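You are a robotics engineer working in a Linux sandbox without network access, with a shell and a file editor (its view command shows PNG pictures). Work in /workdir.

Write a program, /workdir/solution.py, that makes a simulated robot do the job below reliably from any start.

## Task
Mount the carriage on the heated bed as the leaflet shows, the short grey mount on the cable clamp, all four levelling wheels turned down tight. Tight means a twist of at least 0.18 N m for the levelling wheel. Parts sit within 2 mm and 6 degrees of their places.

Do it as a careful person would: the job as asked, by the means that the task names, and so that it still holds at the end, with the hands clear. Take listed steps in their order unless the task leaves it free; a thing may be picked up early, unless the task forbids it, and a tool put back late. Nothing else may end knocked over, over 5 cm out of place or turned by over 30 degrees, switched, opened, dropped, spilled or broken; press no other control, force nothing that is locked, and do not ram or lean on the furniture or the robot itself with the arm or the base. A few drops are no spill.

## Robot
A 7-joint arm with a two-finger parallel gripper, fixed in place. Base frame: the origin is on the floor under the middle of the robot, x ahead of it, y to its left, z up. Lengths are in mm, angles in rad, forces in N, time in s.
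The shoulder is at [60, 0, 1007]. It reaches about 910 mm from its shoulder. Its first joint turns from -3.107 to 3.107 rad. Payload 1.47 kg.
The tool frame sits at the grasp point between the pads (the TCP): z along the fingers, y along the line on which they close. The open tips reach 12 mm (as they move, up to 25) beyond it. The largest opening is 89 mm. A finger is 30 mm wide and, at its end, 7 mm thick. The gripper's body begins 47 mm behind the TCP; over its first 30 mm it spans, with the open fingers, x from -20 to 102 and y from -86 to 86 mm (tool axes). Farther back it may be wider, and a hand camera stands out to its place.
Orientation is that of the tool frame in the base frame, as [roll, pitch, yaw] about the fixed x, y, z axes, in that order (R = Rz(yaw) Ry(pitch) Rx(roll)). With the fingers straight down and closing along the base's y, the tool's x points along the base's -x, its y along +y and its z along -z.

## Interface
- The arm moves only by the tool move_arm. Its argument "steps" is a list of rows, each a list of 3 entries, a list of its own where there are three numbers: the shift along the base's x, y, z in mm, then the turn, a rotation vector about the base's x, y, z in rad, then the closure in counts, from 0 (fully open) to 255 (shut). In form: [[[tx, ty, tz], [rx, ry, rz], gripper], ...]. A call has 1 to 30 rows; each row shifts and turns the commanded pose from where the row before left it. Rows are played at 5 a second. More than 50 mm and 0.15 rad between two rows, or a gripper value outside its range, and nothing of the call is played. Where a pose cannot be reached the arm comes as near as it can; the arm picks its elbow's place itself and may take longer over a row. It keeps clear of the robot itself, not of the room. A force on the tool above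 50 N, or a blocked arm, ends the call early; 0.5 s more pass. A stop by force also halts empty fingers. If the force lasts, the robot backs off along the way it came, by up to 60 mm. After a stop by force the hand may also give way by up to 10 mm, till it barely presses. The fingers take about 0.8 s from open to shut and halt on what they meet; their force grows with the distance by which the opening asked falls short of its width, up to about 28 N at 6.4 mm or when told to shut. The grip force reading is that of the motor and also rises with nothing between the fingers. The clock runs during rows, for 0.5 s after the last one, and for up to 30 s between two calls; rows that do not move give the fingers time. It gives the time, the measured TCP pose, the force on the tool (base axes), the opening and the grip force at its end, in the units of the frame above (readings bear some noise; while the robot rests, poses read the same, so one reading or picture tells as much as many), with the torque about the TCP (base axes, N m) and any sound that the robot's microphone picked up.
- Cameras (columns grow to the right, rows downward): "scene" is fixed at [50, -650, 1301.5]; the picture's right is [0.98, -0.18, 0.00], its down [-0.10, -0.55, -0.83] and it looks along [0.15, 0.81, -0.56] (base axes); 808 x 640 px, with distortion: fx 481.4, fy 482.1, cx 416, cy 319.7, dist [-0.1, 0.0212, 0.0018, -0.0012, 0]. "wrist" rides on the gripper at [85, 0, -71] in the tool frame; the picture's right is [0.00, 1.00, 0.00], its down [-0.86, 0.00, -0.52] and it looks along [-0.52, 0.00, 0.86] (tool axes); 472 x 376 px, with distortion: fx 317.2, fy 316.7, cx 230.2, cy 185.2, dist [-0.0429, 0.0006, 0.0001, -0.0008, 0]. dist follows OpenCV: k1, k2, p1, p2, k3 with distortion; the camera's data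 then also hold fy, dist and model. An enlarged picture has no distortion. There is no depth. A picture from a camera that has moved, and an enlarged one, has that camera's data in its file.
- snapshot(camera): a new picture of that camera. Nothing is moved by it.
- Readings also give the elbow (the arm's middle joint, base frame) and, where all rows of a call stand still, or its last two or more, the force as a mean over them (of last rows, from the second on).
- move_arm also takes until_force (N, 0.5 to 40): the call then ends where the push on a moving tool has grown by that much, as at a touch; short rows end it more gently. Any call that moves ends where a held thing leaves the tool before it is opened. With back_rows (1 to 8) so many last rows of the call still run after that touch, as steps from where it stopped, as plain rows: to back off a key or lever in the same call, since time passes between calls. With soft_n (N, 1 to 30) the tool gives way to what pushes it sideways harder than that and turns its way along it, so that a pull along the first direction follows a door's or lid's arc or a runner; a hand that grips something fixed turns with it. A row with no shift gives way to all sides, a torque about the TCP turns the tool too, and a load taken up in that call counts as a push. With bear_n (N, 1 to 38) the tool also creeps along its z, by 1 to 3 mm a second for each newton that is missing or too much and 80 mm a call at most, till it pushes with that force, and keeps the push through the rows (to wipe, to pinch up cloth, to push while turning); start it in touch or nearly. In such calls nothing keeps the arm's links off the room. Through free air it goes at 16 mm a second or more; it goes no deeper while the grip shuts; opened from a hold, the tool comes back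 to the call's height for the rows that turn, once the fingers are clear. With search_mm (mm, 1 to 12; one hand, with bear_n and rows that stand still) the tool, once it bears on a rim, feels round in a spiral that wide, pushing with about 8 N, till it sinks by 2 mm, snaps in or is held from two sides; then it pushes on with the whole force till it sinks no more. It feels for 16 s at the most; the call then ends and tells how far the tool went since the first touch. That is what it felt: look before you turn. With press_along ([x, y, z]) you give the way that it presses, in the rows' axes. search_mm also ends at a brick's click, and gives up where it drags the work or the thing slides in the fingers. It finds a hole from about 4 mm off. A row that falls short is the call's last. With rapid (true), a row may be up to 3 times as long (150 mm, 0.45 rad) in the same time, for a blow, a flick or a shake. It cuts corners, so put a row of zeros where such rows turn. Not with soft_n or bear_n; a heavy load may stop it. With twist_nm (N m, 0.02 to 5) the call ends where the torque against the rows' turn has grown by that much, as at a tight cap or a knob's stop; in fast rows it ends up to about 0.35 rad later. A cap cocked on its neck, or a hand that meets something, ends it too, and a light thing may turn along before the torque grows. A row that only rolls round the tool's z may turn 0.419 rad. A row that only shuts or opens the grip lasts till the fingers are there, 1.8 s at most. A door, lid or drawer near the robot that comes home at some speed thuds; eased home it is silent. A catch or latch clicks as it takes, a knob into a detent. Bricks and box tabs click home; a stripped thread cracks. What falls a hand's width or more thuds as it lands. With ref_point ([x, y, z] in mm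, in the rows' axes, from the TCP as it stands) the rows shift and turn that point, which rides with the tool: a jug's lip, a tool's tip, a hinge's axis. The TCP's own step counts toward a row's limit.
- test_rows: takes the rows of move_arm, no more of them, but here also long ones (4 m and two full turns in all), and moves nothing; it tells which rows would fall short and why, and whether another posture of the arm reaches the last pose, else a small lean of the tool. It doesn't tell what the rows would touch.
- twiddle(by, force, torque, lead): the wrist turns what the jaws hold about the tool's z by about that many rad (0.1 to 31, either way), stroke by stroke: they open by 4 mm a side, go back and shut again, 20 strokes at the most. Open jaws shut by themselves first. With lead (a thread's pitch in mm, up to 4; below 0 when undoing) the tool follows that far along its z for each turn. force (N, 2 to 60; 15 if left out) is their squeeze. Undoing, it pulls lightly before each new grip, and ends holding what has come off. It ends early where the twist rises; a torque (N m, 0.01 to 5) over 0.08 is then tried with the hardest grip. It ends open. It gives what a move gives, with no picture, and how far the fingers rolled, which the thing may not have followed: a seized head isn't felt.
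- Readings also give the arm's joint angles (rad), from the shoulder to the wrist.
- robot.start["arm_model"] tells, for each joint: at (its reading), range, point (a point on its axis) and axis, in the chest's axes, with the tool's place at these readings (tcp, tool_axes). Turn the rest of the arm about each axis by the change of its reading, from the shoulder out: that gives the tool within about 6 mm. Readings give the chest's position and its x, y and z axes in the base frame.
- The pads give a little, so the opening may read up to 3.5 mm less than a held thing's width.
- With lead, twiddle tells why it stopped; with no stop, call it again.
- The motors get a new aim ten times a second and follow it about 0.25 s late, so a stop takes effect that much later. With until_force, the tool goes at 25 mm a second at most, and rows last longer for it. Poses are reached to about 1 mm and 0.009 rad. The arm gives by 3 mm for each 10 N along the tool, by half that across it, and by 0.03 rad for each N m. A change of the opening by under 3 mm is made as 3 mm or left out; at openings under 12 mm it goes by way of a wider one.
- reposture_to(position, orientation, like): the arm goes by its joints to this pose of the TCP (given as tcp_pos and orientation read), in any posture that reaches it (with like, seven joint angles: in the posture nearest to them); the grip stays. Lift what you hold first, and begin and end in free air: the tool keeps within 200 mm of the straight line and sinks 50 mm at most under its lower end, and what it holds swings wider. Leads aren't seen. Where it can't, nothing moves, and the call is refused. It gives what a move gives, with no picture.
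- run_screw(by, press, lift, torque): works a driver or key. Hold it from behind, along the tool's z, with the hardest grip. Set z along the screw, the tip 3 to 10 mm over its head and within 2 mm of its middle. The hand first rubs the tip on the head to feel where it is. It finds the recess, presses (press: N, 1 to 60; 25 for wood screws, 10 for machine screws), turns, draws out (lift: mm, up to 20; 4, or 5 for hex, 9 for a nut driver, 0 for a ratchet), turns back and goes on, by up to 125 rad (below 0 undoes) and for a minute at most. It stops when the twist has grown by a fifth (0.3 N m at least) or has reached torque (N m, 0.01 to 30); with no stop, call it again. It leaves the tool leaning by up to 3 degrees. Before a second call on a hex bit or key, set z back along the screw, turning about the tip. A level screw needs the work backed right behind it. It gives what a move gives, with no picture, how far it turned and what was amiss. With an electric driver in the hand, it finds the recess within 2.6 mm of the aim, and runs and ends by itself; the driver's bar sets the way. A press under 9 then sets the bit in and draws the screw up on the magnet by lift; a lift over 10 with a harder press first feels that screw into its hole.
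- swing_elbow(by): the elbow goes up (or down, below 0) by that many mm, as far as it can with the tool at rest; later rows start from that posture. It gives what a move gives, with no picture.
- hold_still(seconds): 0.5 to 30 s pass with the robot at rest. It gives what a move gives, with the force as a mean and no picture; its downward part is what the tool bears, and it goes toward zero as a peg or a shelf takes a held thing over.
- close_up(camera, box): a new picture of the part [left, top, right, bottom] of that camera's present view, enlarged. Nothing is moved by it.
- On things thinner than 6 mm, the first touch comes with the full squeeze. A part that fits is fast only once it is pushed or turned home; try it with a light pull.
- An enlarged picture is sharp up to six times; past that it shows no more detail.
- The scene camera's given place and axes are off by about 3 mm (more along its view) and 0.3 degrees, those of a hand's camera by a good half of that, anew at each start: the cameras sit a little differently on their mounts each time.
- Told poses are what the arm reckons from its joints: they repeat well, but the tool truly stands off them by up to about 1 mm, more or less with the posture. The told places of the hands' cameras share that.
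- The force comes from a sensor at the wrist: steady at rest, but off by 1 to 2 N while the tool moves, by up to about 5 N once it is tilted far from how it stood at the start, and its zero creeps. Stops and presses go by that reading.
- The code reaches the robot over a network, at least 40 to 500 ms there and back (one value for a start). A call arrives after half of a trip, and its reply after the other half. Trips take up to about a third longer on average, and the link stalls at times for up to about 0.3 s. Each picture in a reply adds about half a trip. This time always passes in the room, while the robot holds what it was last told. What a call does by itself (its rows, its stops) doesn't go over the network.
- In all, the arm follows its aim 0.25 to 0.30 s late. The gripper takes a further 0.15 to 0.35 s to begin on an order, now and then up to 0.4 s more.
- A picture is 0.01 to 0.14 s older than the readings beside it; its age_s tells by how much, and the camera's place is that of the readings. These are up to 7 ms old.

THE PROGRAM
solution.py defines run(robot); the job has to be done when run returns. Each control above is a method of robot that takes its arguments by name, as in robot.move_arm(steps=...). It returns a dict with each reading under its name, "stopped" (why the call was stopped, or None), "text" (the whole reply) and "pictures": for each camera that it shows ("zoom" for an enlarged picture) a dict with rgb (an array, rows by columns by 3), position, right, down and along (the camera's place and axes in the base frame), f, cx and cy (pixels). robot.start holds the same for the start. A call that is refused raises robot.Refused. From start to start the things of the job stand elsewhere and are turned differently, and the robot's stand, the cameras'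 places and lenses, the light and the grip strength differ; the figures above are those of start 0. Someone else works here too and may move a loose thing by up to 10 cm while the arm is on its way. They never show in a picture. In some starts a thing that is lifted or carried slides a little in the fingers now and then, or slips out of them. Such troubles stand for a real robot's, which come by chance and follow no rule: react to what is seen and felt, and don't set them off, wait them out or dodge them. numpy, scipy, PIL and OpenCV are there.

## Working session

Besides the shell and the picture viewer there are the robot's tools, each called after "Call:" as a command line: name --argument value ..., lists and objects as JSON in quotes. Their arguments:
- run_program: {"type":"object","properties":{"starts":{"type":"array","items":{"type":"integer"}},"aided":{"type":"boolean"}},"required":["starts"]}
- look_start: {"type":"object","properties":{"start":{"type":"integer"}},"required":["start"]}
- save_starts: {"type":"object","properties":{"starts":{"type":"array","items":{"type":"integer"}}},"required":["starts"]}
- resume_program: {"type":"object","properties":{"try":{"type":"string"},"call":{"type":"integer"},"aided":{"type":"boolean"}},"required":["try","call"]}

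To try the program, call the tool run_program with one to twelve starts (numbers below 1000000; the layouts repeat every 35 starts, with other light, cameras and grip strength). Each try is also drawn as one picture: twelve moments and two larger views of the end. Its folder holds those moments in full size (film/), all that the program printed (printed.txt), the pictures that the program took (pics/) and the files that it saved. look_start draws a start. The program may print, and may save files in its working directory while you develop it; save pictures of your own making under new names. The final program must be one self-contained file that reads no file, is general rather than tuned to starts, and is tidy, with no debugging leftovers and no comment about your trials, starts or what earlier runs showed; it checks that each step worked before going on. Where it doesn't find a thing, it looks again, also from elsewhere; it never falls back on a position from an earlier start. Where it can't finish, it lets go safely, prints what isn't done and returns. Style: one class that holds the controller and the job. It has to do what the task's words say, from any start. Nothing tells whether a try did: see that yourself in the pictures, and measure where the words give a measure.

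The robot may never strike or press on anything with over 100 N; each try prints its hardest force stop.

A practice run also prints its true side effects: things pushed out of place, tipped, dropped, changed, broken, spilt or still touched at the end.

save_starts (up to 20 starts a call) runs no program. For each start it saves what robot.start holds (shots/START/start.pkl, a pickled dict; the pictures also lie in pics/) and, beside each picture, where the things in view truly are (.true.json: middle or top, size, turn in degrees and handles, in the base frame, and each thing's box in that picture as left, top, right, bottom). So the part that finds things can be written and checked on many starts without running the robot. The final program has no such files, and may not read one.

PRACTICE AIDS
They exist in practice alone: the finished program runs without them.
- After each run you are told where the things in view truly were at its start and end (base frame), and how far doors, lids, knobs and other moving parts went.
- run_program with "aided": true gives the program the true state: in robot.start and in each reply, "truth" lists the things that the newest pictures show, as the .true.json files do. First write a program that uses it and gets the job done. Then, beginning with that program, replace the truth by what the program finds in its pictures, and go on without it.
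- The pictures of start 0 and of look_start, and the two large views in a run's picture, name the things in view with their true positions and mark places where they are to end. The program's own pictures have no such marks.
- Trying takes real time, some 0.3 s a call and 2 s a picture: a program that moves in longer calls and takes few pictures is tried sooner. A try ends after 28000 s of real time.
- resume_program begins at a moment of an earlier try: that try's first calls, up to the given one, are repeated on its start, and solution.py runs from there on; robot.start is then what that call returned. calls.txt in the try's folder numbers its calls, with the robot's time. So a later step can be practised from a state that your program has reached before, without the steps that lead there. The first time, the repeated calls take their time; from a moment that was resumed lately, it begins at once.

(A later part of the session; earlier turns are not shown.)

```bash
cd /workdir; cat src/b_find.py
```

```text
# ---------------------------------------------------------------- finding things

def plan_view(view, centre, half, step):
    """The picture laid flat on a level plane: colours, a mask of what is seen, and the points."""
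    ticks = np.arange(-half, half, step)
    points = carry(centre, np.stack([*np.meshgrid(ticks, ticks), np.zeros((len(ticks),) * 2)], -1))
    pixels = project(view, points)
    clear = ~silhouette(view, view.screens, grow=2) & (view.rgb.max(-1) > 0)
    return sample(view.rgb, pixels), sample(clear.astype(np.float32), pixels) > 0.99, points


def spot_beds(view, height):
    """Poses of the dark squares on wood that could be the bed, the likeliest first."""
    step = 3.0
    rgb, seen, points = plan_view(view, level((0, 0, height)), 1100, step)
    masks = colours(rgb, wood_tone(rgb[::2, ::2]))
    found = []
    for blob in blobs(opened(masks["grey"] & (masks["bright"] < -0.3) & seen, 3), 1000):
        core = opened(blob, 60 / step)
        around = grown(core, 40 / step) & ~grown(core, 10 / step) & seen
        if core.sum() < 900 or around.sum() < 100:
            continue
        _, sides, angle = cv2.minAreaRect(np.argwhere(core)[:, ::-1].astype(np.float32))
        scale = np.mean(sides) * step / (2 * PLATE)
        merit = masks["wood"][around].mean() * min(sides) / max(sides) * core.sum() / np.prod(sides)
        if merit > 0.35 and 0.65 < scale < 1.5:
            eye = view.eye[:3, 3]
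            middle = points[core].mean(0)
            found.append((merit - abs(np.log(scale)), level(middle, np.radians(angle)),
                          level(eye + (middle - eye) / scale, np.radians(angle))))
    return [entry[1:] for entry in sorted(found, key=lambda entry: -entry[0])]


def turn_by_mark(view, bed):
    """Turns the bed's pose so that the printed cable box lies at its first screw; None without one."""
    points, ways = dots_on(loop(CABLE_MARK), 2.0)
    offsets = np.array([-3, -1, 0, 1, 3])[:, None] * np.cross(ways, (0, 0, 1))[:, None]
    poses = [bed @ level((0, 0, 0), quarter * np.pi / 2) for quarter in range(4)]
    marks = []
    for pose in poses:
        grey = sample(view.rgb, project(view, carry(pose, points[:, None] + offsets))).mean(-1)
        marks.append(np.mean(grey[:, 1:4].max(1) > 1.15 * grey[:, [0, 4]].max(1)))
    return poses[np.argmax(marks)] if max(marks) > 0.45 else None


def part_mask(view, thing, wood):
    """The pixels that have a part's colour and do not belong to something already known."""
    masks = colours(view.rgb, wood)
    shades = ("red", "orange") if thing.colour in ("red", "orange") else (thing.colour,)
    mask = np.any([masks[shade] for shade in shades], 0) & (view.rgb.max(-1) > 20)
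    if thing.colour == "grey":
        mask &= masks["bright"] > np.where(silhouette(view, view.screens, ["black"], 1.5), -0.42, -1.3)
    return mask & ~silhouette(view, view.screens, shades, 1.5) & ~silhouette(view, view.screens[:1], grow=1.5)


def spot_parts(view, thing, wood, bench):
    """Patches of a part's colour and roughly its size, as (place, mask, misfit in size) triples."""
    mm = view.f / (view.eye[2, 3] - bench)
    mask = opened(part_mask(view, thing, wood), (4 if thing.colour == "grey" else 1.5) * mm)
    found = []
    for group in blobs(grown(mask, {"blue": 19, "green": 3}.get(thing.colour, 0) * mm)):
        patch = group & mask if thing is CARRIAGE else group & ~grown(~group, 3 * mm * (thing is CLAMP))
        place = on_plane(view, middle_of(patch), bench + thing.middle[2])
        expected = silhouette(view, [(thing, level(place - thing.middle))], [thing.colour]).sum()
        if patch.any() and 0.35 * expected < patch.sum() < (2.4 if thing is WHEEL else 5) * expected:
            found.append((place, patch, abs(np.log(patch.sum() / expected))))
    return found


def overlay(drawn, patch):
    """The shift in pixels that best lays a silhouette on a patch, and how well they then agree."""
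    halo = grown(drawn, 3) & ~drawn
    left, top, width, height = cv2.boundingRect((drawn | halo).astype(np.uint8))
    stamp = (drawn / drawn.sum() - 0.8 * halo / max(halo.sum(), 1))[top:top + height, left:left + width]
    x, y, across, down = cv2.boundingRect(patch.astype(np.uint8))
    field = np.pad(patch[y:y + down, x:x + across], ((height, height), (width, width)))
    _, score, _, corner = cv2.minMaxLoc(cv2.matchTemplate(field.astype(np.float32), stamp.astype(np.float32), cv2.TM_CCORR))
    return np.array([x - width - left, y - height - top]) + corner, score


def resting_poses(view, thing, patch, floor):
    """For each way in which a part may lie on a floor, the poses that best explain a patch, with their scores."""
    target, found = middle_of(patch), []
    for rest in thing.rests:
        trials = []
        for yaw in [0.0] if thing.round and abs(np.sin(length(rest))) < 0.01 else np.arange(0, 2 * np.pi, 0.16):
            pose = level((0, 0, 0), yaw) @ frame(turn=rest)
            pose = lifted(pose, floor - carry(pose, thing.hull)[:, 2].min())
            middle = carry(pose, thing.middle)
            place = on_plane(view, target, middle[2])
            drawn = silhouette(view, [(thing, frame(place - middle) @ pose)], [thing.colour])
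            if drawn.any():
                shift, score = overlay(drawn, patch)
                trials.append((score, frame(on_plane(view, target + shift, middle[2]) - middle) @ pose))
        found += sorted(trials, key=lambda trial: -trial[0])[:4 if thing is CARRIAGE else 2]
    return found


def colour_share(view, thing, pose, wood):
    """How much of a part at this pose has the part's colour in the picture."""
    drawn = silhouette(view, [(thing, pose)], [thing.colour]) & ~silhouette(view, view.screens[:1])
    masks = colours(view.rgb, wood)
    right = masks["red"] | masks["orange"] if thing.colour in ("red", "orange") else masks[thing.colour]
    return (right & drawn).sum() / max(drawn.sum(), 1)


def paper_in(masks):
    return masks["grey"] & (masks["bright"] > -0.25)


def spot_leaflet(views, bed, wood):
    """The foot of the leaflet behind the bed, as a pose (x along it, y into it) and half its length."""
    step, feet = 2.0, []
    for view in views:
        bare = SimpleNamespace(**{**vars(view), "screens": view.screens[:1]})
        rgb, seen, points = plan_view(bare, lifted(bed, -BENCH_BELOW_BED), 500, step)
        masks = colours(rgb, wood)
        paper = opened(paper_in(masks) & seen, 5)
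        for blob in blobs(grown(paper, 3), 4000):
            front = blob.argmax(0)
            for column in np.flatnonzero(blob.any(0) & (front > 300)):
                before = (slice(front[column] - 5, front[column]), column)
                if (masks["wood"][before] & seen[before]).all():
                    feet.append(points[front[column] + 3, column])
    if len(feet) < 50:
        return None
    feet = carry(inv(bed), feet)
    votes = []
    for turn in np.arange(-0.7, 0.7, 0.015):
        depth = feet @ (-np.sin(turn), np.cos(turn), 0)
        counts, limits = np.histogram(depth, np.arange(0, 700, 3))
        counts = np.convolve(counts, (1, 1, 1), "same")
        votes.append((counts.max(), turn, limits[counts.argmax()] + 1.5))
    _, turn, depth = max(votes)
    line = bed @ level((0, 0, -BENCH_BELOW_BED), turn) @ frame((0, depth, 0))
    along = np.arange(-700, 700, step)
    strip, sheet = carry(line, np.outer(along, (1, 0, 0)) + (0, 9, 15)), np.zeros(len(along))
    for view in views:
        masks = colours(view.rgb, wood)
        signs = (1.0 * paper_in(masks) - masks["wood"]) * ~silhouette(view, view.screens[:1], grow=2)
        sheet += sample(signs, project(view, strip)[None])[0]
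    agreement = np.convolve(np.clip(sheet, -1, 1), np.ones(int(LEAFLET_WIDTH / step)), "same")
    middles = along[agreement > agreement.max() - 3]
    return line @ frame((middles.mean(), 0, 0)), (LEAFLET_WIDTH + np.ptp(middles)) / 2
```

```bash
cd /workdir; sed -n 1,400p src/c_job.py
```

```text
# ---------------------------------------------------------------- the robot and its job

STEPS = [(CLAMP, SCREWS[0]), (SHORT_MOUNT, SCREWS[0] + (0, 0, 3)), *[(TALL_MOUNT, screw) for screw in SCREWS[1:]],
         (CARRIAGE, np.array([0.0, 0, 18])), *[(WHEEL, screw + (0, 0, 21)) for screw in SCREWS]]
TIGHT = 0.18
FULL_OPENING = 88.8
SHUT = 255
STILL = (np.zeros(3), np.zeros(3))
USUAL_BED_HEIGHT = 750.0
STROKE_END = 2.5
ARM_LENGTH, WRIST_BEHIND, WRIST_ASIDE = 648.8, 246.8, 76.0
LEANS = (0.0, 0.12, 0.24, 0.36, 0.48, 0.6)
RIGHTING_LEAN = 1.0
MAP_HALF, MAP_STEP = 480.0, 3.0
HAND_POINTS = np.array([(x, side * y, z) for side in (-1, 1) for x, y, z in (
    (-20, 86, -47), (20, 86, -47), (-20, 55, 5), (20, 55, 5), (-45, 60, -90), (45, 60, -90),
    (108, 28, -47), (120, 28, -80), (-60, 50, -160), (60, 50, -160))], float)


def stroke_step(lean):
    """The turn of one row: a plain roll of the hand may be faster than a leaning hand's turn."""
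    return 0.14 if lean else 0.4


class BedAssembler:
    """The arm's controller and the job. A step that goes wrong raises RuntimeError and is tried anew."""

    def __init__(self, robot):
        self.robot = robot
        self.troubles = (RuntimeError, robot.Refused)
        self.state = robot.start
        self.closure = 0
        self.shoulder = np.add(robot.start["chest position"], robot.start["arm_model"]["point"][1])
        self.wrist = view_of(robot.start["pictures"]["wrist"])
        self.camera = inv(self.tool) @ self.wrist.eye
        self.bed = self.wood = self.leaflet = None
        self.placed = []        # mounted parts, with their poses on the bed
        self.sighted = []       # places where loose parts seem to lie, the likeliest first
        self.map_centre = self.cells = None
        self.clutter = np.ones((int(2 * MAP_HALF / MAP_STEP),) * 2, bool)
        self.failed_grips = []
        self.held = self.grasp = self.held_width = self.release_lean = None

    # ------------------------------------------------------------ arm

    @property
    def tool(self):
        return frame(self.state["tcp_pos"], Rotation.from_euler("xyz", self.state["orientation"]).as_rotvec())

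    @property
    def bench(self):
        return self.bed[2, 3] - BENCH_BELOW_BED

    @property
    def assembly(self):
        return [] if self.bed is None else [(BED, self.bed)] + [(thing, self.bed @ seat) for thing, seat in self.placed]

    def play(self, rows, **guards):
        """Plays (shift, turn) rows; tells whether a guard stopped them."""
        steps = [[list(map(float, shift)), list(map(float, turn)), self.closure] for shift, turn in rows]
        for first in range(0, len(steps), 30):
            self.state = self.robot.move_arm(steps=steps[first:first + 30], **guards)
            if self.held and self.state["opening"] < self.held_width - 4:
                raise RuntimeError(f"the {self.held.name} slipped out of the fingers")
            if self.state["stopped"]:
                if not guards:
                    raise RuntimeError(self.state["stopped"])
                return True
        return False

    def set_opening(self, opening):
        closure = int(np.clip(round((FULL_OPENING - opening) / 0.35), 0, SHUT)) if opening else SHUT
        if closure != self.closure:
            self.closure = closure
            self.play([STILL] * 3)

    def bearing(self, place):
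        return np.arctan2(place[1] - self.shoulder[1], place[0] - self.shoulder[0])

    def radius(self, place):
        return length((place - self.shoulder)[..., :2])

    def spare_reach(self, pose):
        """How much farther the arm could stretch at this tool pose."""
        wrist = carry(pose, (0, 0, -WRIST_BEHIND)) - self.shoulder
        along = wrist @ pose[:3, 2]
        return ARM_LENGTH - np.hypot(along, length(wrist - along * pose[:3, 2]) - WRIST_ASIDE)

    def in_reach(self, pose):
        """The pose, shifted along its bearing if it is too far or too near."""
        outward = (pose[:3, 3] - self.shoulder) * (1, 1, 0) / self.radius(pose[:3, 3])
        pose = frame(outward * max(0.0, 290 - self.radius(pose[:3, 3]))) @ pose
        while self.spare_reach(pose) < 15 and self.radius(pose[:3, 3]) > 300:
            pose = frame(-5 * outward) @ pose
        return pose

    def last_joint(self, pose):
        """The angle of the last joint at this pose, with the elbow up."""
        return wrap(np.pi + self.bearing(pose[:3, 3]) - yaw_of(pose))

    def path(self, start, goal, step=40.0):
        """Poses on the straight way to a goal; the hand turns the way that its last joint allows."""
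        spin = (wrap(self.bearing(goal[:3, 3]) - self.bearing(start[:3, 3]))
                + self.last_joint(start) - self.last_joint(goal))
        if length(turn_between(start, goal)) < 0.1 and length(goal[:2, 3] - start[:2, 3]) < 30:
            spin = wrap(spin)
        tilt, shift = turn_between(level((0, 0, 0), spin) @ start, goal), goal[:3, 3] - start[:3, 3]
        count = int(max(length(shift) / step, (abs(spin) + length(tilt)) / 0.14)) + 1
        poses = []
        for share in np.linspace(0, 1, count + 1):
            pose = level((0, 0, 0), (share - 1) * spin) @ frame(turn=share * tilt) @ level((0, 0, 0), spin) @ start
            pose[:3, 3] = start[:3, 3] + share * shift
            poses.append(pose)
        return poses

    def follow(self, poses, rest=2, **guards):
        rows = [(b[:3, 3] - a[:3, 3], turn_between(a, b)) for a, b in zip(poses, poses[1:])]
        return self.play(rows + [STILL] * rest, **guards)

    def move(self, goal, step=40.0, rest=2, **guards):
        return self.follow(self.path(self.tool, goal, step), rest, **guards)

    def settle(self, goal, points, within):
        """Nudges the hand until these points of the tool frame stand over their goals."""
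        for _ in range(8):
            errors = carry(goal, points) - carry(self.tool, points)
            if length(errors[:, :2]).max() < within:
                break
            turn = turn_between(self.tool, goal) * (length(turn_between(self.tool, goal)) > 0.006)
            shift = errors.mean(0) - np.cross(turn, carry(self.tool, points).mean(0) - self.tool[:3, 3])
            self.play([(0.5 * shift, 0.6 * turn), STILL])
            within += 0.05

    def headroom(self, pose):
        """How far the hand keeps from the leaflet at this pose."""
        if self.leaflet is None:
            return np.inf
        foot, half = self.leaflet
        points = HAND_POINTS if self.held is None else np.vstack([HAND_POINTS, carry(self.grasp, self.held.hull)])
        x, y, z = carry(inv(foot) @ pose, points).T
        return np.max([z * LEAFLET_LEAN - y, np.abs(x) - half, z - LEAFLET_HEIGHT], 0).min()

    def travel(self, goal):
        """Goes to a pose over everything that stands on the bench, and round the leaflet."""
        points = [(x, y, 26) for x in (-15, 15) for y in (-25, 25)]
        if self.held:
            points = np.vstack([points, carry(self.grasp, self.held.hull)])
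        hang = max(np.max(-np.asarray(points) @ pose[2, :3]) for pose in (self.tool, goal))
        safe = self.bed[2, 3] + (55 if CARRIAGE in [thing for thing, _ in self.placed] else 43) + hang
        start, end = (lifted(pose, max(0.0, safe - pose[2, 3])) for pose in (self.tool, goal))
        routes = [[start, end]]
        for way in (-30, -80):
            hub = carry(self.bed, (0, way, max(start[2, 3], end[2, 3]) - self.bed[2, 3]))
            routes.append([start] + [frame(hub - pose[:3, 3]) @ pose for pose in (start, end)] + [end])
        paths = []
        for route in routes:
            stops = [self.tool] + route + [goal]
            paths.append(stops[:1] + [pose for a, b in zip(stops, stops[1:]) if not np.allclose(a, b)
                                      for pose in self.path(a, b)[1:]])

        def margin(pose):
            return min(self.headroom(pose), 10 * self.spare_reach(pose))

        enough = min(20.0, margin(self.tool) - 1, margin(goal) - 1)
        self.follow(max(paths, key=lambda poses: min(enough, *map(margin, poses))))
        if length(self.tool[:3, 3] - goal[:3, 3]) > 6 or length(turn_between(self.tool, goal)) > 0.06:
            raise RuntimeError("the arm fell short of its goal")

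    def reposture(self, goal):
        """Goes to a pose in free air and arrives there with the elbow up."""
        place = goal[:3, 3]
        self.state = self.robot.reposture_to(
            position=place.tolist(), orientation=Rotation.from_matrix(goal[:3, :3]).as_euler("xyz").tolist(),
            like=[float(self.bearing(place)), 0.0, 0.0, 1.9, 0.0, 1.2, float(self.last_joint(goal))])
        self.play([STILL] * 2)

    def raise_elbow(self):
        """Undoes the sideways drift of the elbow, high over the near side of the bed."""
        if abs(self.state["joint angles"][2]) > 0.7:
            self.travel(self.easiest(lambda yaw: hand(carry(self.bed, (0, -60, 190)), yaw)))
            self.reposture(self.tool)

    def ease(self, pose):
        """How comfortable a tool pose is: below 0 it is ruled out."""
        joint = abs(self.last_joint(pose))
        return min((2.8 - joint) * 100, self.headroom(pose) - 8, (self.spare_reach(pose) - 8) * 10, 30.0)

    def easiest(self, pose_at, joint=None, bonus=lambda pose: 0.0):
        """The most comfortable pose_at(yaw), with the last joint near a given angle or else near its present one."""
        joint = self.last_joint(self.tool) if joint is None else joint
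        return max(map(pose_at, np.arange(0, 2 * np.pi, 0.1)),
                   key=lambda pose: self.ease(pose) - abs(self.last_joint(pose) - joint) + bonus(pose))

    def lean_for(self, place):
        """The least lean with which the fingers can work at a place of the bed."""
        place = carry(self.bed, place)
        poses = [grip_at(place + (0, 0, 12), self.bearing(place) + np.pi + 0.9, WHEEL.width, lean) for lean in LEANS]
        return next((lean for lean, pose in zip(LEANS, poses) if self.spare_reach(pose) > 8), LEANS[-1])

    # ------------------------------------------------------------ looking

    def look(self, points=None, margin=1.0):
        """A picture from the hand's camera, enlarged round these points if there are any."""
        self.wrist.eye = self.tool @ self.camera
        if points is None:
            picture = self.robot.snapshot(camera="wrist")["pictures"]["wrist"]
        else:
            size, pixels = self.wrist.size, project(self.wrist, points)
            half = size * np.clip(((np.ptp(pixels, axis=0) * margin + 12) / size).max(), 1 / 6, 0.97) / 2
            middle = np.clip((pixels.min(0) + pixels.max(0)) / 2, half, size - half)
            limits = [int(value) for value in np.r_[middle - half, middle + half].round()]
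            picture = self.robot.close_up(camera="wrist", box=limits)["pictures"]["zoom"]
        view = view_of(picture, [(finger_shape(self.state["opening"]), self.tool)] + self.assembly)
        view.eye = self.wrist.eye
        return view

    def viewpoint(self, place, yaw, distance, lean=0.0):
        """The tool pose from which the camera looks at a place from that far."""
        pose = leaning(hand((0, 0, 0), yaw), lean)
        return frame(place - carry(pose @ self.camera, (0, 0, distance))) @ pose

    def face(self, place, distance):
        goals = [self.easiest(lambda yaw: self.viewpoint(place, yaw, distance, lean)) for lean in LEANS]
        self.travel(next((goal for goal in goals if self.ease(goal) > 5), max(goals, key=self.ease)))

    def find_bed(self):
        """Finds the bed from the start's pictures, else from further places round the robot."""
        start, pictures = self.tool, self.robot.start["pictures"]
        views = [view_of(pictures["scene"]), view_of(pictures["wrist"], [(finger_shape(self.state["opening"]), start)])]
        high = max(start[2, 3], self.shoulder[2] + 40)
        self.set_opening(12)
        for sweep in (0.0, -0.6, 0.6, -1.2, 1.2, -1.8):
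            for rough, _ in [guess for view in views for guess in spot_beds(view, USUAL_BED_HEIGHT)[:2]]:
                if self.confirm_bed(rough[:3, 3], high):
                    return
            bearing = self.bearing(start[:3, 3]) + sweep
            place = np.r_[self.shoulder[:2] + 400 * np.array([np.cos(bearing), np.sin(bearing)]), high + 60]
            self.reposture(hand(place, bearing - 0.5))
            views = [self.look(), view_of(self.robot.snapshot(camera="scene")["pictures"]["scene"])]
        raise RuntimeError("the heated bed was not found")

    def confirm_bed(self, place, high):
        if not 300 < self.radius(place) < 850:
            return False
        goal = self.viewpoint(place, self.bearing(place) - 0.7, 250)
        self.reposture(self.in_reach(lifted(goal, high - goal[2, 3])))
        view = self.look()
        for _, bed in spot_beds(view, place[2])[:2]:
            bed, _ = fit(view, BED, bed, (20, 20, 20, 1e-4, 1e-4, 0.2), (14, 9, 6, 4, 3))
            close = self.look(carry(bed, BED.hull))
            bed, quality = fit(close, BED, bed, (9, 9, 9, 1e-4, 1e-4, 0.1), (5, 3, 2, 1.5))
            bed = turn_by_mark(close, bed)
            if quality > 0.5 and bed is not None:
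                self.bed, self.wood = bed, wood_tone(view.rgb)
                self.map_centre = bed[:3, 3] - (0, 0, BENCH_BELOW_BED)
                return True
        return False

    def survey(self, offset=(0, 0)):
        """Looks over the bench from above and notes where loose parts seem to lie."""
        self.set_opening(12)
        facing, views = yaw_of(self.bed) + np.pi / 2, []
        for x, y in ((130, -150), (130, 60), (-170, 60), (-170, -150)):
            place = carry(self.bed, (x + offset[0], y + offset[1], 290))
            self.travel(self.in_reach(hand(place, min(facing, self.bearing(place) - 0.4))))
            views.append(self.look())
            self.map_bench(views[-1])
        self.leaflet = self.leaflet or spot_leaflet(views, self.bed, self.wood)
        entries = []
        for view in views:
            ground = colours(view.rgb, self.wood)["wood"] | silhouette(view, view.screens[1:])
            for thing in (CLAMP, SHORT_MOUNT, TALL_MOUNT, CARRIAGE, WHEEL):
                for place, patch, misfit in spot_parts(view, thing, self.wood, self.bench):
                    reach = 22 if thing is CARRIAGE else 3
                    merit = ground[grown(patch, reach + 6) & ~grown(patch, reach)].mean() + 0.5 * (thing is CARRIAGE)
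                    if merit > 0.5 and self.radius(place) < 880 and self.before_leaflet(place):
                        entries.append((merit - misfit - 0.7 * self.near_bed(place, 0), thing, place))
        self.sighted = [entry[1:] for entry in sorted(entries, key=lambda entry: -entry[0])]
        self.log("survey", [(round(float(m), 2), t.name[:5], *p[:2].round().astype(int).tolist()) for m, t, p in sorted(entries, key=lambda entry: -entry[0])])

    def map_bench(self, view, taken=()):
        """Notes where the bench is not bare in a view, leaving out the (shape, pose) pairs that are taken off it."""
        rgb, seen, self.cells = plan_view(view, level(self.map_centre), MAP_HALF, MAP_STEP)
        gone = sample(silhouette(view, taken, grow=3).astype(np.float32), project(view, self.cells)) > 0
        self.clutter[seen] = opened(~colours(rgb, self.wood)["wood"] & seen & ~gone, 3)[seen]

    def near_bed(self, place, margin):
        return np.abs(carry(inv(self.bed), place)[:2]).max() < BOARD + margin

    def before_leaflet(self, place):
        if self.leaflet is None:
            return True
        x, y, _ = carry(inv(self.leaflet[0]), place)
        return y < 5 or abs(x) > self.leaflet[1] + max(0.0, y)

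    def calibrate(self):
        """Measures the bed and the camera's mount from four sides, and their height by a light touch."""
        views, middle = [], self.bed[:3, 3]
        for side in (0.5, 2.0, 3.6, 5.4):
            goal = self.viewpoint(middle, self.bearing(middle) - side, 230)
            self.travel(self.in_reach(lifted(goal, max(0.0, 20 - self.headroom(goal)) / LEAFLET_LEAN)))
            for corner in rim(BED.solids[0], 1):
                views.append(self.look(carry(self.bed, 0.9 * corner + 22 * circle(8))))
        self.bed, mount = calibrate(views, self.bed)
        self.camera = self.camera @ mount
        self.set_opening(8)
        place = self.bed[:3, 3] + (0, 0, finger_reach(8))
        touch = self.easiest(lambda yaw: hand(place, yaw))
        self.travel(lifted(touch, 10))
        if not self.move(lifted(touch, -8), 1.5, 0, until_force=2.5):
            raise RuntimeError("the bed is not where the pictures show it")
        self.play([STILL] * 2)
        error = self.tool[2, 3] - place[2]
        self.bed = lifted(self.bed, error)
        self.camera = frame((0, 0, -error)) @ self.camera
        self.log("bed", self.bed[:3, 3], yaw_of(self.bed), "camera", self.camera[:3, 3], mount[:3, 3], error)

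    def track_bed(self, place, cover):
        """Measures the bed anew round one of its places, as it has some play in its holder.

        The cover is the (shape, pose) pair of the part in hand or on that place.
        """
        view = self.look(carry(self.bed, place * (1, 1, 0) + (70 if place[0] else 130) * circle(8)))
        view.screens = [screen for screen in view.screens if screen[0] is not BED] + [cover]
        spread = (2, 2, 0.05, 1e-4, 1e-4, 0.02)
        bed, quality = fit(view, BED, self.bed, spread)
        if quality < 0.9:
            poses = [self.bed @ frame((x, y, 0)) for x in (-3, 0, 3) for y in (-3, 0, 3)]
            bed, quality = best_fit(view, BED, poses, spread)
        self.log("track", carry(bed, place) - carry(self.bed, place), float(yaw_of(bed)) * 57.3, quality)
        if quality > 0.65:
            self.bed = level(bed[:3, 3], yaw_of(bed))

    def is_threaded(self, thing, pose):
        x, y, z = (carry(inv(self.bed), pose[:3, 3]) - SCREWS).T
        return thing is WHEEL and np.any((np.hypot(x, y) < 5) & (z < SCREW_TOP - 1))

    def measure(self, thing, place):
        """The pose of the loose part nearest to a place, or None, and the wide view that shows it."""
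        wide = self.look()
        spots = spot_parts(wide, thing, self.wood, self.bench)
        for spot, patch, _ in sorted(spots, key=lambda spot: length(spot[0] - place) + 60 * spot[2])[:3]:
            if not self.before_leaflet(spot):
                continue
            floors = {self.bench}
            if self.near_bed(spot, 50):
                ray = np.array([on_plane(wide, middle_of(patch), self.bench + thing.middle[2] + rise) for rise in range(60)])
                heights = surface_under(self.assembly, ray, self.bench)
                floors |= set(heights[np.abs(heights - self.bench - np.arange(60)) < 4])
                if thing is CARRIAGE:
                    floors |= {self.bed[2, 3] + 18, self.bed[2, 3] + SCREW_TOP}
            trials = [trial for floor in floors for trial in resting_poses(wide, thing, patch, floor)]
            best = max(trials, key=lambda trial: trial[0])
            if best[0] < 0.4:
                continue
            close = self.look(carry(best[1], thing.hull), 1.5)
            found = []
            for score, pose in trials:
                if score > best[0] - 0.2:
                    flat = abs(np.sin(2 * lean_of(pose))) < 0.01
                    propped = self.near_bed(spot, length(thing.hull).max())
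                    for loose in [True] if not flat else [True, False] if propped else [False]:
                        spread = (5, 5, 5, 0.25, 0.25, 0.2) if loose else (5, 5, 0.4, 1e-3, 1e-3, 0.2)
                        fitted, quality = best_fit(close, thing, phases_of(thing, pose), spread, spans=(4, 3, 2, 1.2, 0.7, 0.7))
                        found.append((quality + 0.5 * score - 0.08 * loose + 0.04 * (lean_of(pose) < 0.01), quality, fitted))
            merit, quality, pose = max(found, key=lambda entry: entry[0])
            share = colour_share(close, thing, pose, self.wood)
            self.log("measure", thing.name, pose[:3, 3], "lean", lean_of(pose), "q", quality, "share", share, "score", best[0],
                     [(round(float(f[0]), 2), round(float(lean_of(f[2])), 2)) for f in sorted(found, key=lambda e: -e[0])[:4]])
            if merit > 0.92 and quality > 0.55 and share > 0.55 and not self.is_threaded(thing, pose):
                return pose, wide
        return None, wide

    def locate(self, thing):
        """Brings the camera over a loose part of this kind; gives its pose and the view."""
        self.set_opening(12)
        self.raise_elbow()
        for offset in ((0, 0), (-70, 40), (80, -40), None):
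            for _ in range(8):
                place = next((place for kind, place in self.sighted if kind is thing), None)
                if place is None:
                    break
                self.sighted = [entry for entry in self.sighted if entry[0] is not thing or length(entry[1] - place) > 18]
                self.face(place, 270 if thing is CARRIAGE else 210)
                pose, view = self.measure(thing, place)
                if pose is not None:
                    middle = carry(pose, thing.middle)
                    self.sighted = [(thing, middle)] + [entry for entry in self.sighted if length(entry[1] - middle) > 18]
                    if length(middle - place) > 40:
                        self.sighted.append((thing, place))
                    return pose, view
            if offset is not None:
                self.survey(offset)
        raise LookupError(f"no loose {thing.name} was found")

    def height_on(self, thing, place):
        """How far above its seat a part sits on its screws; infinite if it is not seen there."""
        self.track_bed(place, (thing, self.bed @ frame(place)))
```

```bash
cd /workdir; sed -n 400,780p src/c_job.py; cat src/dev.py; cat my/build.sh; cat my/rl.py; cat my/replay.py
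```

```text
        self.track_bed(place, (thing, self.bed @ frame(place)))
        seat, clear = self.bed @ frame(place), SCREW_TOP - place[2]
        view = self.look(np.vstack([carry(lifted(seat, rise), thing.hull) for rise in (0, clear / 2)]), 1.2)
        poses = [pose for rise in np.arange(0, clear, 3) for pose in phases_of(thing, lifted(seat, rise))]
        pose, quality = best_fit(view, thing, poses, (1.5, 1.5, 3, 0.01, 0.01, 0.1))
        offset = carry(inv(seat), pose[:3, 3])
        share = colour_share(view, thing, pose, self.wood)
        self.log("height", thing.name, offset, turn_between(seat, pose), quality, share)
        good = quality > 0.5 and share > 0.55 and length(offset[:2]) < 3 and lean_of(pose) < 0.08
        return offset[2] if good else np.inf

    # ------------------------------------------------------------ handling

    def obstacles(self, thing, pose):
        """Points on top of all that stands round a part and is higher than its foot."""
        distance = length((self.cells - carry(pose, thing.middle))[..., :2])
        near = (distance > 6) & (distance < 110)
        points = self.cells[near]
        points[:, 2] = np.maximum(surface_under(self.assembly, points, self.bench), self.bench + 13 * self.clutter[near])
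        return points[points[:, 2] > carry(pose, thing.hull)[:, 2].min() + 2.5]

    def room(self, goal, opening, obstacles):
        """How far the fingers keep from the obstacles and, if they lean, from the bench."""
        fingers, local = finger_shape(opening), carry(inv(goal), obstacles)
        gaps = [(np.abs(local - solid.centre) - solid.half).max(1).min(initial=20.0) for solid in fingers.solids]
        lowest = carry(goal, fingers.hull)[:, 2].min() - self.bench
        return min(gaps + [lowest if lowest < 0 else 20.0])

    def righting_grips(self, thing, pose):
        """Grips that take a fallen part near a corner of the pads, its top toward the camera."""
        top, flat = pose[:3, 2], lean_of(pose) > 2.9
        if not thing.round:
            top = np.cross(pose[:3, 0], (0, 0, 1)) * np.sign(np.cross(pose[:3, 0], (0, 0, 1)) @ top + 1e-9)
        turns = np.arange(0, 2 * np.pi, 0.2) if flat and thing.round else [0.0]
        if flat and not thing.round or thing in (SHORT_MOUNT, TALL_MOUNT) and lean_of(pose) > 1.3:
            turns = [0.0, np.pi]
        width = thing.width if thing.round else np.ptp(thing.hull[:, 0])
        tilt = 0.45 if thing is WHEEL else 0.15
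        side = 9.0 if thing is WHEEL and lean_of(pose) > 2.3 else -7.0
        middle = carry(pose, thing.middle)
        height = middle[2] - carry(pose, thing.hull)[:, 2].min()
        depth = min(8.0, (height - 1.2 - (15 - side) * np.sin(tilt)) / np.cos(tilt))
        return [(leaning(hand(middle, np.arctan2(-top[1], -top[0]) + turn), -tilt)
                 @ frame((-side, 0, depth - finger_reach(width))), width, RIGHTING_LEAN) for turn in turns]

    def choose_grip(self, thing, pose, wanted):
        """The best grip on a part, if possible with the wanted lean.

        A grip is a tool pose, the width between the fingers and the lean at which the part is set down upright.
        """
        obstacles = self.obstacles(thing, pose)

        def merit(grip):
            goal, width, _ = grip
            ease = self.ease(goal)
            if ease < 0:
                return ease - 100
            room = min(self.room(goal, width + 10, obstacles), 8.0)
            again = sum(length(turn_between(goal, failed)) < 0.5 for failed in self.failed_grips)
            turn = abs(self.last_joint(goal) - self.last_joint(self.tool))
            return min(ease, 10 + 2.5 * room) + 0.1 * ease - 0.3 * turn - 8 * again - 30 * (width != thing.width)

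        if lean_of(pose) > 0.55:
            return max(self.righting_grips(thing, pose), key=merit)
        if lean_of(pose) < 0.08:
            pose = level(pose[:3, 3], yaw_of(pose))
        grips = []
        for lean in (wanted, *LEANS):
            grips.append(max(((pose @ grip_at(*hold, lean), hold[2], lean) for hold in thing.holds), key=merit))
            if merit(grips[-1]) > 5:
                break
        return max(grips, key=merit)

    def pick(self, thing, lean):
        """Takes a loose part; tells whether it is held as it is to be mounted, with this lean."""
        pose, view = self.locate(thing)
        self.map_bench(view, [(thing, pose)])
        goal, width, self.release_lean = self.choose_grip(thing, pose, lean)
        if self.ease(goal) < -4:
            self.sighted.append(self.sighted.pop(0))
            raise RuntimeError(f"the {thing.name} lies where the hand cannot take it")
        self.set_opening(width + (12 if self.room(goal, width + 12, self.obstacles(thing, pose)) > 2 else 6.5))
        self.travel(goal @ frame((0, 0, -75 if thing is CARRIAGE else -35)))
        seen, quality = fit(self.look(carry(pose, thing.hull), 1.4), thing, pose, (3, 3, 0.3, 0.005, 0.005, 0.1))
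        self.log("again", seen[:3, 3] - pose[:3, 3], quality, "headroom", self.headroom(goal), "j7", self.last_joint(goal), "spare", self.spare_reach(goal), "lean", self.release_lean, width, "room", self.room(goal, width + 12, self.obstacles(thing, pose)))
        if quality < 0.45:
            raise RuntimeError(f"the {thing.name} is no longer where it was")
        shift = frame(carry(seen, thing.middle) - carry(pose, thing.middle))
        goal = (shift if thing.round else seen @ inv(pose)) @ goal
        above = goal @ frame((0, 0, -2 * thing.middle[2] - 3))
        self.move(above, rest=0)
        self.settle(above, np.array([[0, 0, 25.0]]), 0.7)
        self.failed_grips.append(goal)
        if self.move(frame(goal[:3, 3] - above[:3, 3]) @ self.tool, 4, 0, until_force=4):
            if length(self.tool[:3, 3] - goal[:3, 3]) > 3:
                raise RuntimeError(f"the fingers met something on their way to the {thing.name}")
        self.set_opening(0)
        self.log("gripped", self.state["opening"], self.state["gripper_force"], self.state["force"])
        if not -4.5 < self.state["opening"] - width < 2:
            raise RuntimeError(f"the fingers missed the {thing.name}")
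        view = self.look(carry(seen, thing.hull), 1.4)
        pose, quality = fit(view, thing, seen, (3, 3, 0.3, 0.005, 0.005, 0.1))
        self.log("in hand", (inv(self.tool) @ pose)[:3, 3], quality)
        if quality < 0.4:
            raise RuntimeError(f"the {thing.name} is not seen in the fingers")
        self.failed_grips.pop()
        self.sighted.pop(0)
        self.held, self.grasp, self.held_width = thing, inv(self.tool) @ pose, self.state["opening"]
        return self.release_lean == lean and width == thing.width

    def check_grasp(self):
        """Measures the held part anew, since it may have slid in the fingers; gives the view."""
        thing, axes = self.held, self.tool[:3, :3]
        pose = self.tool @ self.grasp
        view = self.look(carry(pose, thing.hull), 1.7)
        seen, quality = fit(view, thing, pose, (1, 1, 0.1, 0.003, 0.003, 0.02), axes=axes)
        moved = length(carry(seen, thing.hull) - carry(pose, thing.hull)).max()
        self.log("grasp", self.state["opening"], "moved", moved, quality)
        if moved > 0.5 or quality < 0.6:
            middle = carry(pose, thing.middle)
            poses = [frame(middle + axes @ (x, 0, z), axes @ (0, tilt, 0)) @ frame(-middle) @ pose
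                     for x in (-4, 0, 4) for z in (-2, 2, 6) for tilt in (-0.25, 0, 0.25)]
            seen, quality = best_fit(view, thing, poses + [pose], (6, 0.5, 6, 0.01, 0.3, 0.2), axes=axes)
            seen, quality = best_fit(view, thing, phases_of(thing, seen), (3, 0.5, 3, 0.01, 0.1, 0.1), axes=axes)
            self.log("SLID", axes.T @ (seen[:3, 3] - pose[:3, 3]), axes.T @ turn_between(pose, seen), quality)
        if quality < 0.45:
            raise RuntimeError(f"the {thing.name} is not seen in the fingers")
        self.grasp = inv(self.tool) @ seen
        return view

    def aim(self, thing, seat):
        """The tool pose that brings the held part to its seat."""
        def pose_at(yaw):
            return seat @ level((0, 0, 0), yaw) @ inv(self.grasp)

        if thing is WHEEL:
            return self.easiest(pose_at, -STROKE_END)
        if thing.round:
            obstacles = self.obstacles(thing, seat)
            return self.easiest(pose_at, bonus=lambda goal: 3 * min(self.room(goal, thing.width + 9, obstacles), 3.0))
        return max(map(pose_at, (0, np.pi) if thing is CARRIAGE else (0,)),
                   key=lambda goal: self.ease(goal) - abs(self.last_joint(goal) - self.last_joint(self.tool)))

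    def put(self, thing, place):
        """Threads the held part on its screws, lowers it as far as it goes and lets go of it."""
        clear = SCREW_TOP - place[2]
        hover = clear + (28 if thing is WHEEL else 14)
        seat = inv(self.bed) @ self.aim(thing, self.bed @ frame(place)) @ self.grasp
        self.travel(lifted(self.bed @ seat @ inv(self.grasp), hover))
        for nudge in ((0, 0), (0, 0), (1.3, 0), (-1.3, 0), (0, 1.3), (0, -1.3), (2.6, 0), (-2.6, 0)):
            view = self.check_grasp()
            self.track_bed(place, (thing, self.tool @ self.grasp))
            target = self.bed @ seat
            if thing.round:
                view.screens = [view.screens[0], (thing, self.tool @ self.grasp)]
                screw = self.bed @ frame(place * (1, 1, 0))
                seen, quality = fit(view, SCREW, screw, (1, 1, 0.05, 1e-4, 1e-4, 1e-4), (1.5, 1, 0.6, 0.4))
                self.log("screw", (seen - screw)[:3, 3], quality)
                if quality > 0.7:
                    target = frame((seen - screw)[:3, 3]) @ target
            goal = target @ inv(self.grasp) @ frame((*nudge, 0))
            if abs(np.pi - lean_of(goal) - self.release_lean) > 0.3:
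                raise RuntimeError(f"the {thing.name} has tipped in the fingers")
            self.move(lifted(goal, clear + 3), rest=0)
            self.settle(lifted(goal, clear + 3), carry(self.grasp, thing.holes), 0.4)
            self.log("settled", (self.tool @ self.grasp - goal @ self.grasp)[:3, 3])
            stopped = self.move(lifted(self.tool, goal[2, 3] - 1.5 - self.tool[2, 3]), 2, 0, until_force=5)
            self.log("lowered", self.tool[:3, 3] - goal[:3, 3], self.state["force"], stopped)
            if thing is not WHEEL and self.tool[2, 3] - goal[2, 3] > clear - 5:
                self.play([STILL] * 5, bear_n=5.0, search_mm=2.5, press_along=[0, 0, -1])
                self.log("searched", self.tool[:3, 3] - goal[:3, 3], self.state["force"], self.state["stopped"])
            if thing is WHEEL and self.start_thread(target):
                return
            if thing is not WHEEL and self.tool[2, 3] - goal[2, 3] < (clear - 12 if thing.round else 4):
                self.let_go()
                return self.move(lifted(self.tool, 75 if thing is CARRIAGE else 35))
            self.move(lifted(goal, hover))
        raise RuntimeError(f"the {thing.name} does not go on its screw")

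    def let_go(self):
        self.held = None
        self.set_opening(self.state["opening"] + 9)

    def free_place(self):
        """The tool pose that sets the held part down upright on a bare, handy place of the bench."""
        thing, lean = self.held, self.release_lean
        free = cv2.distanceTransform((~self.clutter).astype(np.uint8), cv2.DIST_L2, 3) * MAP_STEP
        body = np.vstack([carry(self.grasp, thing.points[::6]), finger_shape(self.held_width + 9).hull, HAND_POINTS])
        places = self.cells[::6, ::6][free[::6, ::6] > 15]
        goals = []
        for place in places[np.abs(self.radius(places) - 520) < 160]:
            for turn in np.arange(-1.6, 1.7, 0.4):
                pose = leaning(hand((0, 0, 0), self.bearing(place) + np.pi + turn), lean)
                pose = frame(place - carry(pose @ self.grasp, thing.middle)) @ pose
                points = carry(pose, body)
                lowest = points[:, 2].min()
                low = points[points[:, 2] < lowest + 20 + 40 * lean]
                room = sample(free, ((low - self.map_centre)[None, :, :2] + MAP_HALF) / MAP_STEP).min()
                merit = min(room, 25.0) - 0.02 * length(place - self.tool[:3, 3]) - abs(turn)
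                goals.append((merit, lifted(pose, self.bench - lowest)))
        if not goals:
            raise RuntimeError("there is no bare place on the bench")
        goals = sorted(goals, key=lambda entry: -entry[0])[:600]
        merit, goal = max(goals, key=lambda entry: entry[0] + self.ease(entry[1]) + min(self.headroom(entry[1]), 90) / 6)
        self.log("free place", goal[:3, 3], merit, self.ease(goal))
        return goal

    def set_down(self):
        goal = self.free_place()
        self.travel(lifted(goal, 20))
        self.move(lifted(goal, -3), 2, 0, until_force=3)
        self.sighted.insert(0, (self.held, carry(self.tool @ self.grasp, self.held.middle)))
        self.let_go()
        self.move(self.tool @ frame((0, 0, -35)), 10)

    # ------------------------------------------------------------ wheels

    def turn_about(self, centre, angle, step, rest=2, **guards):
        """Turns the hand clockwise about an upright axis while it follows the thread."""
        turns = np.linspace(0, angle, int(abs(angle) / step) + 2)
        return self.follow([lifted(turned(self.tool, centre, turn), -PITCH * turn / (2 * np.pi)) for turn in turns],
                           rest, **guards)

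    def sweep(self, centre, way):
        """How far the hand can turn about an upright axis, clockwise (way 1) or back (way -1)."""
        angles = np.arange(0, max(0.0, STROKE_END - way * self.last_joint(self.tool)) + 0.01, 0.1)
        poses = [turned(self.tool, centre, way * angle) for angle in angles]
        margins = np.array([min(self.headroom(pose) - 8, self.spare_reach(pose) - 6) for pose in poses])
        return angles[np.cumprod(margins > min(0.0, margins[0] - 0.5)).sum() - 1]

    def start_thread(self, seat):
        """Turns the held wheel on to its screw under a light push; tells whether it took."""
        centre = seat[:3, 3]
        self.turn_about(centre, self.sweep(centre, 1), 0.14, bear_n=3.0, twist_nm=0.12)
        self.play([STILL] * 2)
        depth = self.bed[2, 3] + SCREW_TOP - (self.tool @ self.grasp)[2, 3]
        self.log("thread", self.last_joint(self.tool), "depth", depth, self.state["force"], self.state["ft_torque"])
        if depth > 2.0:
            self.held = None
            return True
        self.turn_about(centre, -self.sweep(centre, -1), 0.14)
        return False

    def wheel_grip(self, wheel, yaw, lean):
        return grip_at(wheel[:3, 3] + (0, 0, 5), yaw, WHEEL.width, lean)

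    def regrip_wheel(self, place, height, lean):
        """Lets go of a wheel on its screw, turns back and takes it anew; gives its pose."""
        self.set_opening(WHEEL.width + 9)
        seat = self.bed @ frame(place)
        goal = self.wheel_grip(lifted(seat, height), yaw_of(self.tool), lean)
        angle = self.sweep(seat[:3, 3], -1)
        back = [turned(goal, seat[:3, 3], -turn) for turn in np.linspace(0, angle, int(angle / stroke_step(lean)) + 2)]
        self.follow(self.path(self.tool, goal, 8) + back[1:])
        view = self.look(carry(lifted(seat, height), WHEEL.hull), 1.3)
        pose, quality = best_fit(view, WHEEL, phases_of(WHEEL, lifted(seat, height)), (2, 2, 2, 0.02, 0.02, 0.1))
        self.log("wheel", pose[:3, 3] - seat[:3, 3], lean_of(pose), quality, np.array(self.state["joint angles"]))
        if quality < 0.5 or lean_of(pose) > 0.1:
            raise RuntimeError("the levelling wheel does not sit on its screw")
        self.bed = frame((pose - seat)[:3, 3] * (1, 1, 0)) @ self.bed
        self.settle(self.wheel_grip(pose, yaw_of(self.tool), lean), np.array([[0, 0, 24.0]]), 0.7)
        self.set_opening(0)
        if abs(self.state["opening"] - WHEEL.width) > 3:
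            raise RuntimeError("the fingers missed the levelling wheel")
        return pose

    def pull_tight(self, centre, twists):
        """Turns on in small steps, noting the twists, until it has been well over what is asked."""
        while self.sweep(centre, 1) > 0.05:
            self.turn_about(centre, 0.1, 0.06, 1)
            twists.append(self.state["ft_torque"][2])
            if sum(twist > TIGHT + 0.07 for twist in twists) >= 2 or sum(twist > TIGHT + 0.03 for twist in twists) >= 5:
                self.log("TIGHT", np.array(twists))
                return True
            if len(twists) > 6 and max(twists[-6:]) < 0.06:
                break
        self.log("not yet tight", np.array(twists))
        return False

    def tighten(self, place, height, lean):
        """Turns a wheel that sits on its screw down, stroke by stroke, until it is tight."""
        turned_by, twists = 0.0, []
        for _ in range(60):
            wheel = self.regrip_wheel(place, height, lean)
            centre, start = (wheel if lean else self.tool)[:3, 3], self.last_joint(self.tool)
            stopped = self.turn_about(centre, self.sweep(centre, 1), stroke_step(lean), twist_nm=0.1)
            stroke = self.last_joint(self.tool) - start
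            height = max(0.0, wheel[2, 3] - self.bed[2, 3] - place[2] - PITCH * stroke / (2 * np.pi))
            if (stopped or self.state["ft_torque"][2] > 0.08) and self.pull_tight(centre, twists):
                self.set_opening(WHEEL.width + 9)
                return self.move(lifted(self.tool, 35))
            turned_by += max(stroke, 1.0)
            if turned_by > 24 * np.pi:
                break
        raise RuntimeError("the levelling wheel does not get tight")

    # ------------------------------------------------------------ the job

    def recover(self):
        """Empties and frees the hand after a mishap."""
        thing, self.held = self.held, None
        self.play([STILL] * 4)
        if thing and self.state["opening"] > self.held_width - 4:
            self.held = thing
            return self.set_down()
        if thing:
            below = carry(self.tool @ self.grasp, thing.middle)
            self.sighted.insert(0, (thing, np.r_[below[:2], self.bench + thing.middle[2]]))
        elif self.closure == SHUT:
            self.let_go()
        self.move(lifted(self.tool, max(0.0, self.bed[2, 3] + 85 - self.tool[2, 3])), 20)

    def attempt(self, thing, place, first):
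        """One go at a step; a later one starts with a look at what is on the screws already."""
        height, lean = np.inf, self.lean_for(place) if thing.round else 0.0
        if not first and self.near_bed(self.tool[:3, 3], 40):
            self.face(carry(self.bed, place), 260 if thing is CARRIAGE else 190)
            height = self.height_on(thing, place)
        if height > (SCREW_TOP - place[2] - 1 if thing is WHEEL else 2):
            for _ in range(4):
                if self.pick(thing, lean):
                    break
                self.set_down()
            else:
                raise RuntimeError(f"no good grip on the {thing.name} was had")
            self.put(thing, place)
            height = (self.tool @ self.grasp)[2, 3] - self.bed[2, 3] - place[2]
        elif thing is WHEEL:
            self.set_opening(WHEEL.width + 9)
            above = self.bed @ frame(place + (0, 0, height + 15))
            self.travel(self.easiest(lambda yaw: self.wheel_grip(above, yaw, lean)))
        if thing is WHEEL:
            self.tighten(place, height, lean)
        if abs(self.height_on(thing, place)) > 2:
            self.sighted.insert(0, (thing, carry(self.bed, place + thing.middle)))
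            raise RuntimeError(f"the {thing.name} is not down on its seat")

    def install(self, thing, place):
        self.failed_grips, troubled = [], False
        for _ in range(10):
            try:
                if troubled:
                    self.recover()
                self.attempt(thing, place, not troubled)
                return self.placed.append((thing, frame(place)))
            except self.troubles as trouble:
                print(f"Trying again: {trouble}")
                troubled = True
        raise RuntimeError(f"the {thing.name} could not be mounted")

    def withdraw(self):
        """Leaves the hand empty and clear of the work."""
        for _ in range(2):
            try:
                if self.bed is not None:
                    self.recover()
                    self.travel(self.easiest(lambda yaw: hand(carry(self.bed, (0, -60, 190)), yaw)))
                return
            except self.troubles as trouble:
                print(f"While withdrawing: {trouble}")

    def log(self, *words):
        pass

    def run(self):
        try:
            self.find_bed()
            self.survey()
            self.calibrate()
            for thing, place in STEPS:
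                self.install(thing, place)
            print("The carriage is mounted and all four wheels are tight.")
        except (*self.troubles, LookupError) as trouble:
            left = ", ".join(thing.name for thing, _ in STEPS[len(self.placed):])
            print(f"Stopped: {trouble}. Not mounted: {left}.")
        self.withdraw()


def run(robot):
    BedAssembler(robot).run()


import pickle, traceback
np.set_printoptions(precision=2, suppress=True, linewidth=220)
_run = run
class _Proxy:
    def __init__(s, robot):
        s._r = robot; s.start = robot.start; s.Refused = robot.Refused; s.calls = []
    def __getattr__(s, name):
        def call(**kw):
            try:
                r = getattr(s._r, name)(**kw)
            except s.Refused as e:
                print('REFUSED', name, e); s.calls.append((name, kw, str(e))); raise
            q = dict(r); q['pictures'] = {c: {k: v for k, v in p.items() if k != 'rgb'} for c, p in (r.get('pictures') or {}).items()}
            s.calls.append((name, kw, q))
            extra = [l for l in r['text'].split('\n') if l.split(':')[0] not in ('clock','tcp_pos','orientation','force','mean force','ft_torque','opening','gripper_force','joint angles','elbow','chest position','chest axes',"joints allow a turn about the tool's z of")]
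            if name not in ('close_up', 'snapshot') and extra and not (len(extra) == 1 and 'by as much as was asked' in extra[0]):
                print('   #', len(s.calls), name, extra)
            return r
        return call
def _log(self, *words):
    print(f"{self.state['clock']:6.1f} #{len(self.robot.calls)}", *[(round(float(w), 2) if isinstance(w, float) else w) for w in words], flush=True)
BedAssembler.log = _log
def run(robot):
    p = _Proxy(robot)
    job = BedAssembler(p)
    try:
        job.run()
    except Exception:
        traceback.print_exc(file=__import__('sys').stdout)
    pickle.dump((robot.start, p.calls), open('calls.pkl', 'wb'))
    pickle.dump({k: getattr(job, k) for k in ('bed', 'wood', 'leaflet', 'grasp', 'camera', 'sighted', 'placed', 'clutter', 'map_centre')}, open('job.pkl', 'wb'))
cd /workdir; cat src/a_vision.py src/b_find.py src/c_job.py "$@" > solution.py; python3 -m py_compile solution.py
import sys,pickle,glob; sys.path.insert(0,'/workdir/my')
import sol as S, numpy as np, cv2
from ov import overlay; from showlog import sheet
np.set_printoptions(precision=2,suppress=True,linewidth=200)
class Run:
    def __init__(s,name):
        s.dir=glob.glob(f'/workdir/runs/{name}*')[0]
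        s.start,s.calls=pickle.load(open(s.dir+'/calls.pkl','rb')); s.job=pickle.load(open(s.dir+'/job.pkl','rb'))
    def state(s,n):
        while s.calls[n-1][0] in('close_up','snapshot') or isinstance(s.calls[n-1][2],str): n-=1
        return s.calls[n-1][2]
    def tool(s,n):
        r=s.state(n); return S.frame(r['tcp_pos'],S.Rotation.from_euler('xyz',r['orientation']).as_rotvec())
    def view(s,n,screens=()):
        (c,p),=s.calls[n-1][2]['pictures'].items(); p=dict(p)
        p['rgb']=s.rgb(n)
        v=S.view_of(p,[(S.finger_shape(s.state(n)['opening']),s.tool(n))]+list(screens)); v.eye=s.tool(n)@s.job['camera']@s.job.get('mount',np.eye(4)); return v
    def rgb(s,n):
        files=sorted((f for f in glob.glob(s.dir+'/pics/*.png') if '/000_' not in f),key=lambda f:int(f.split('/')[-1].split('_')[0]))
        ns=s.pics(); files=files[len(files)-len(ns):]
        return cv2.imread(files[ns.index(n)])[...,::-1]
    def pics(s): return [i+1 for i,c in enumerate(s.calls) if c[0] in('close_up','snapshot') and not isinstance(c[2],str)]
from rl import *
import copy
class Stop(BaseException): pass
class Fake:
    class Refused(Exception): pass
    def __init__(s,r,last): s.r=r; s.start=r.start; s.n=0; s.last=last
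    def __getattr__(s,name):
        def call(**kw):
            if s.n>=s.last: raise Stop
            nm,k,q=s.r.calls[s.n]; s.n+=1
            assert nm==name,(s.n,nm,name)
            if isinstance(q,str): raise s.Refused(q)
            q=copy.deepcopy(q)
            if name in('close_up','snapshot'):
                for p in q['pictures'].values(): p['rgb']=s.r.rgb(s.n)
            return q
        return call
def replay(name,last,quiet=True):
    r=Run(name); f=Fake(r,last); job=S.BedAssembler(f)
    if not quiet: job.log=lambda *w:print(f.n,*w)
    try: job.run()
    except Stop: pass
    return r,job
```

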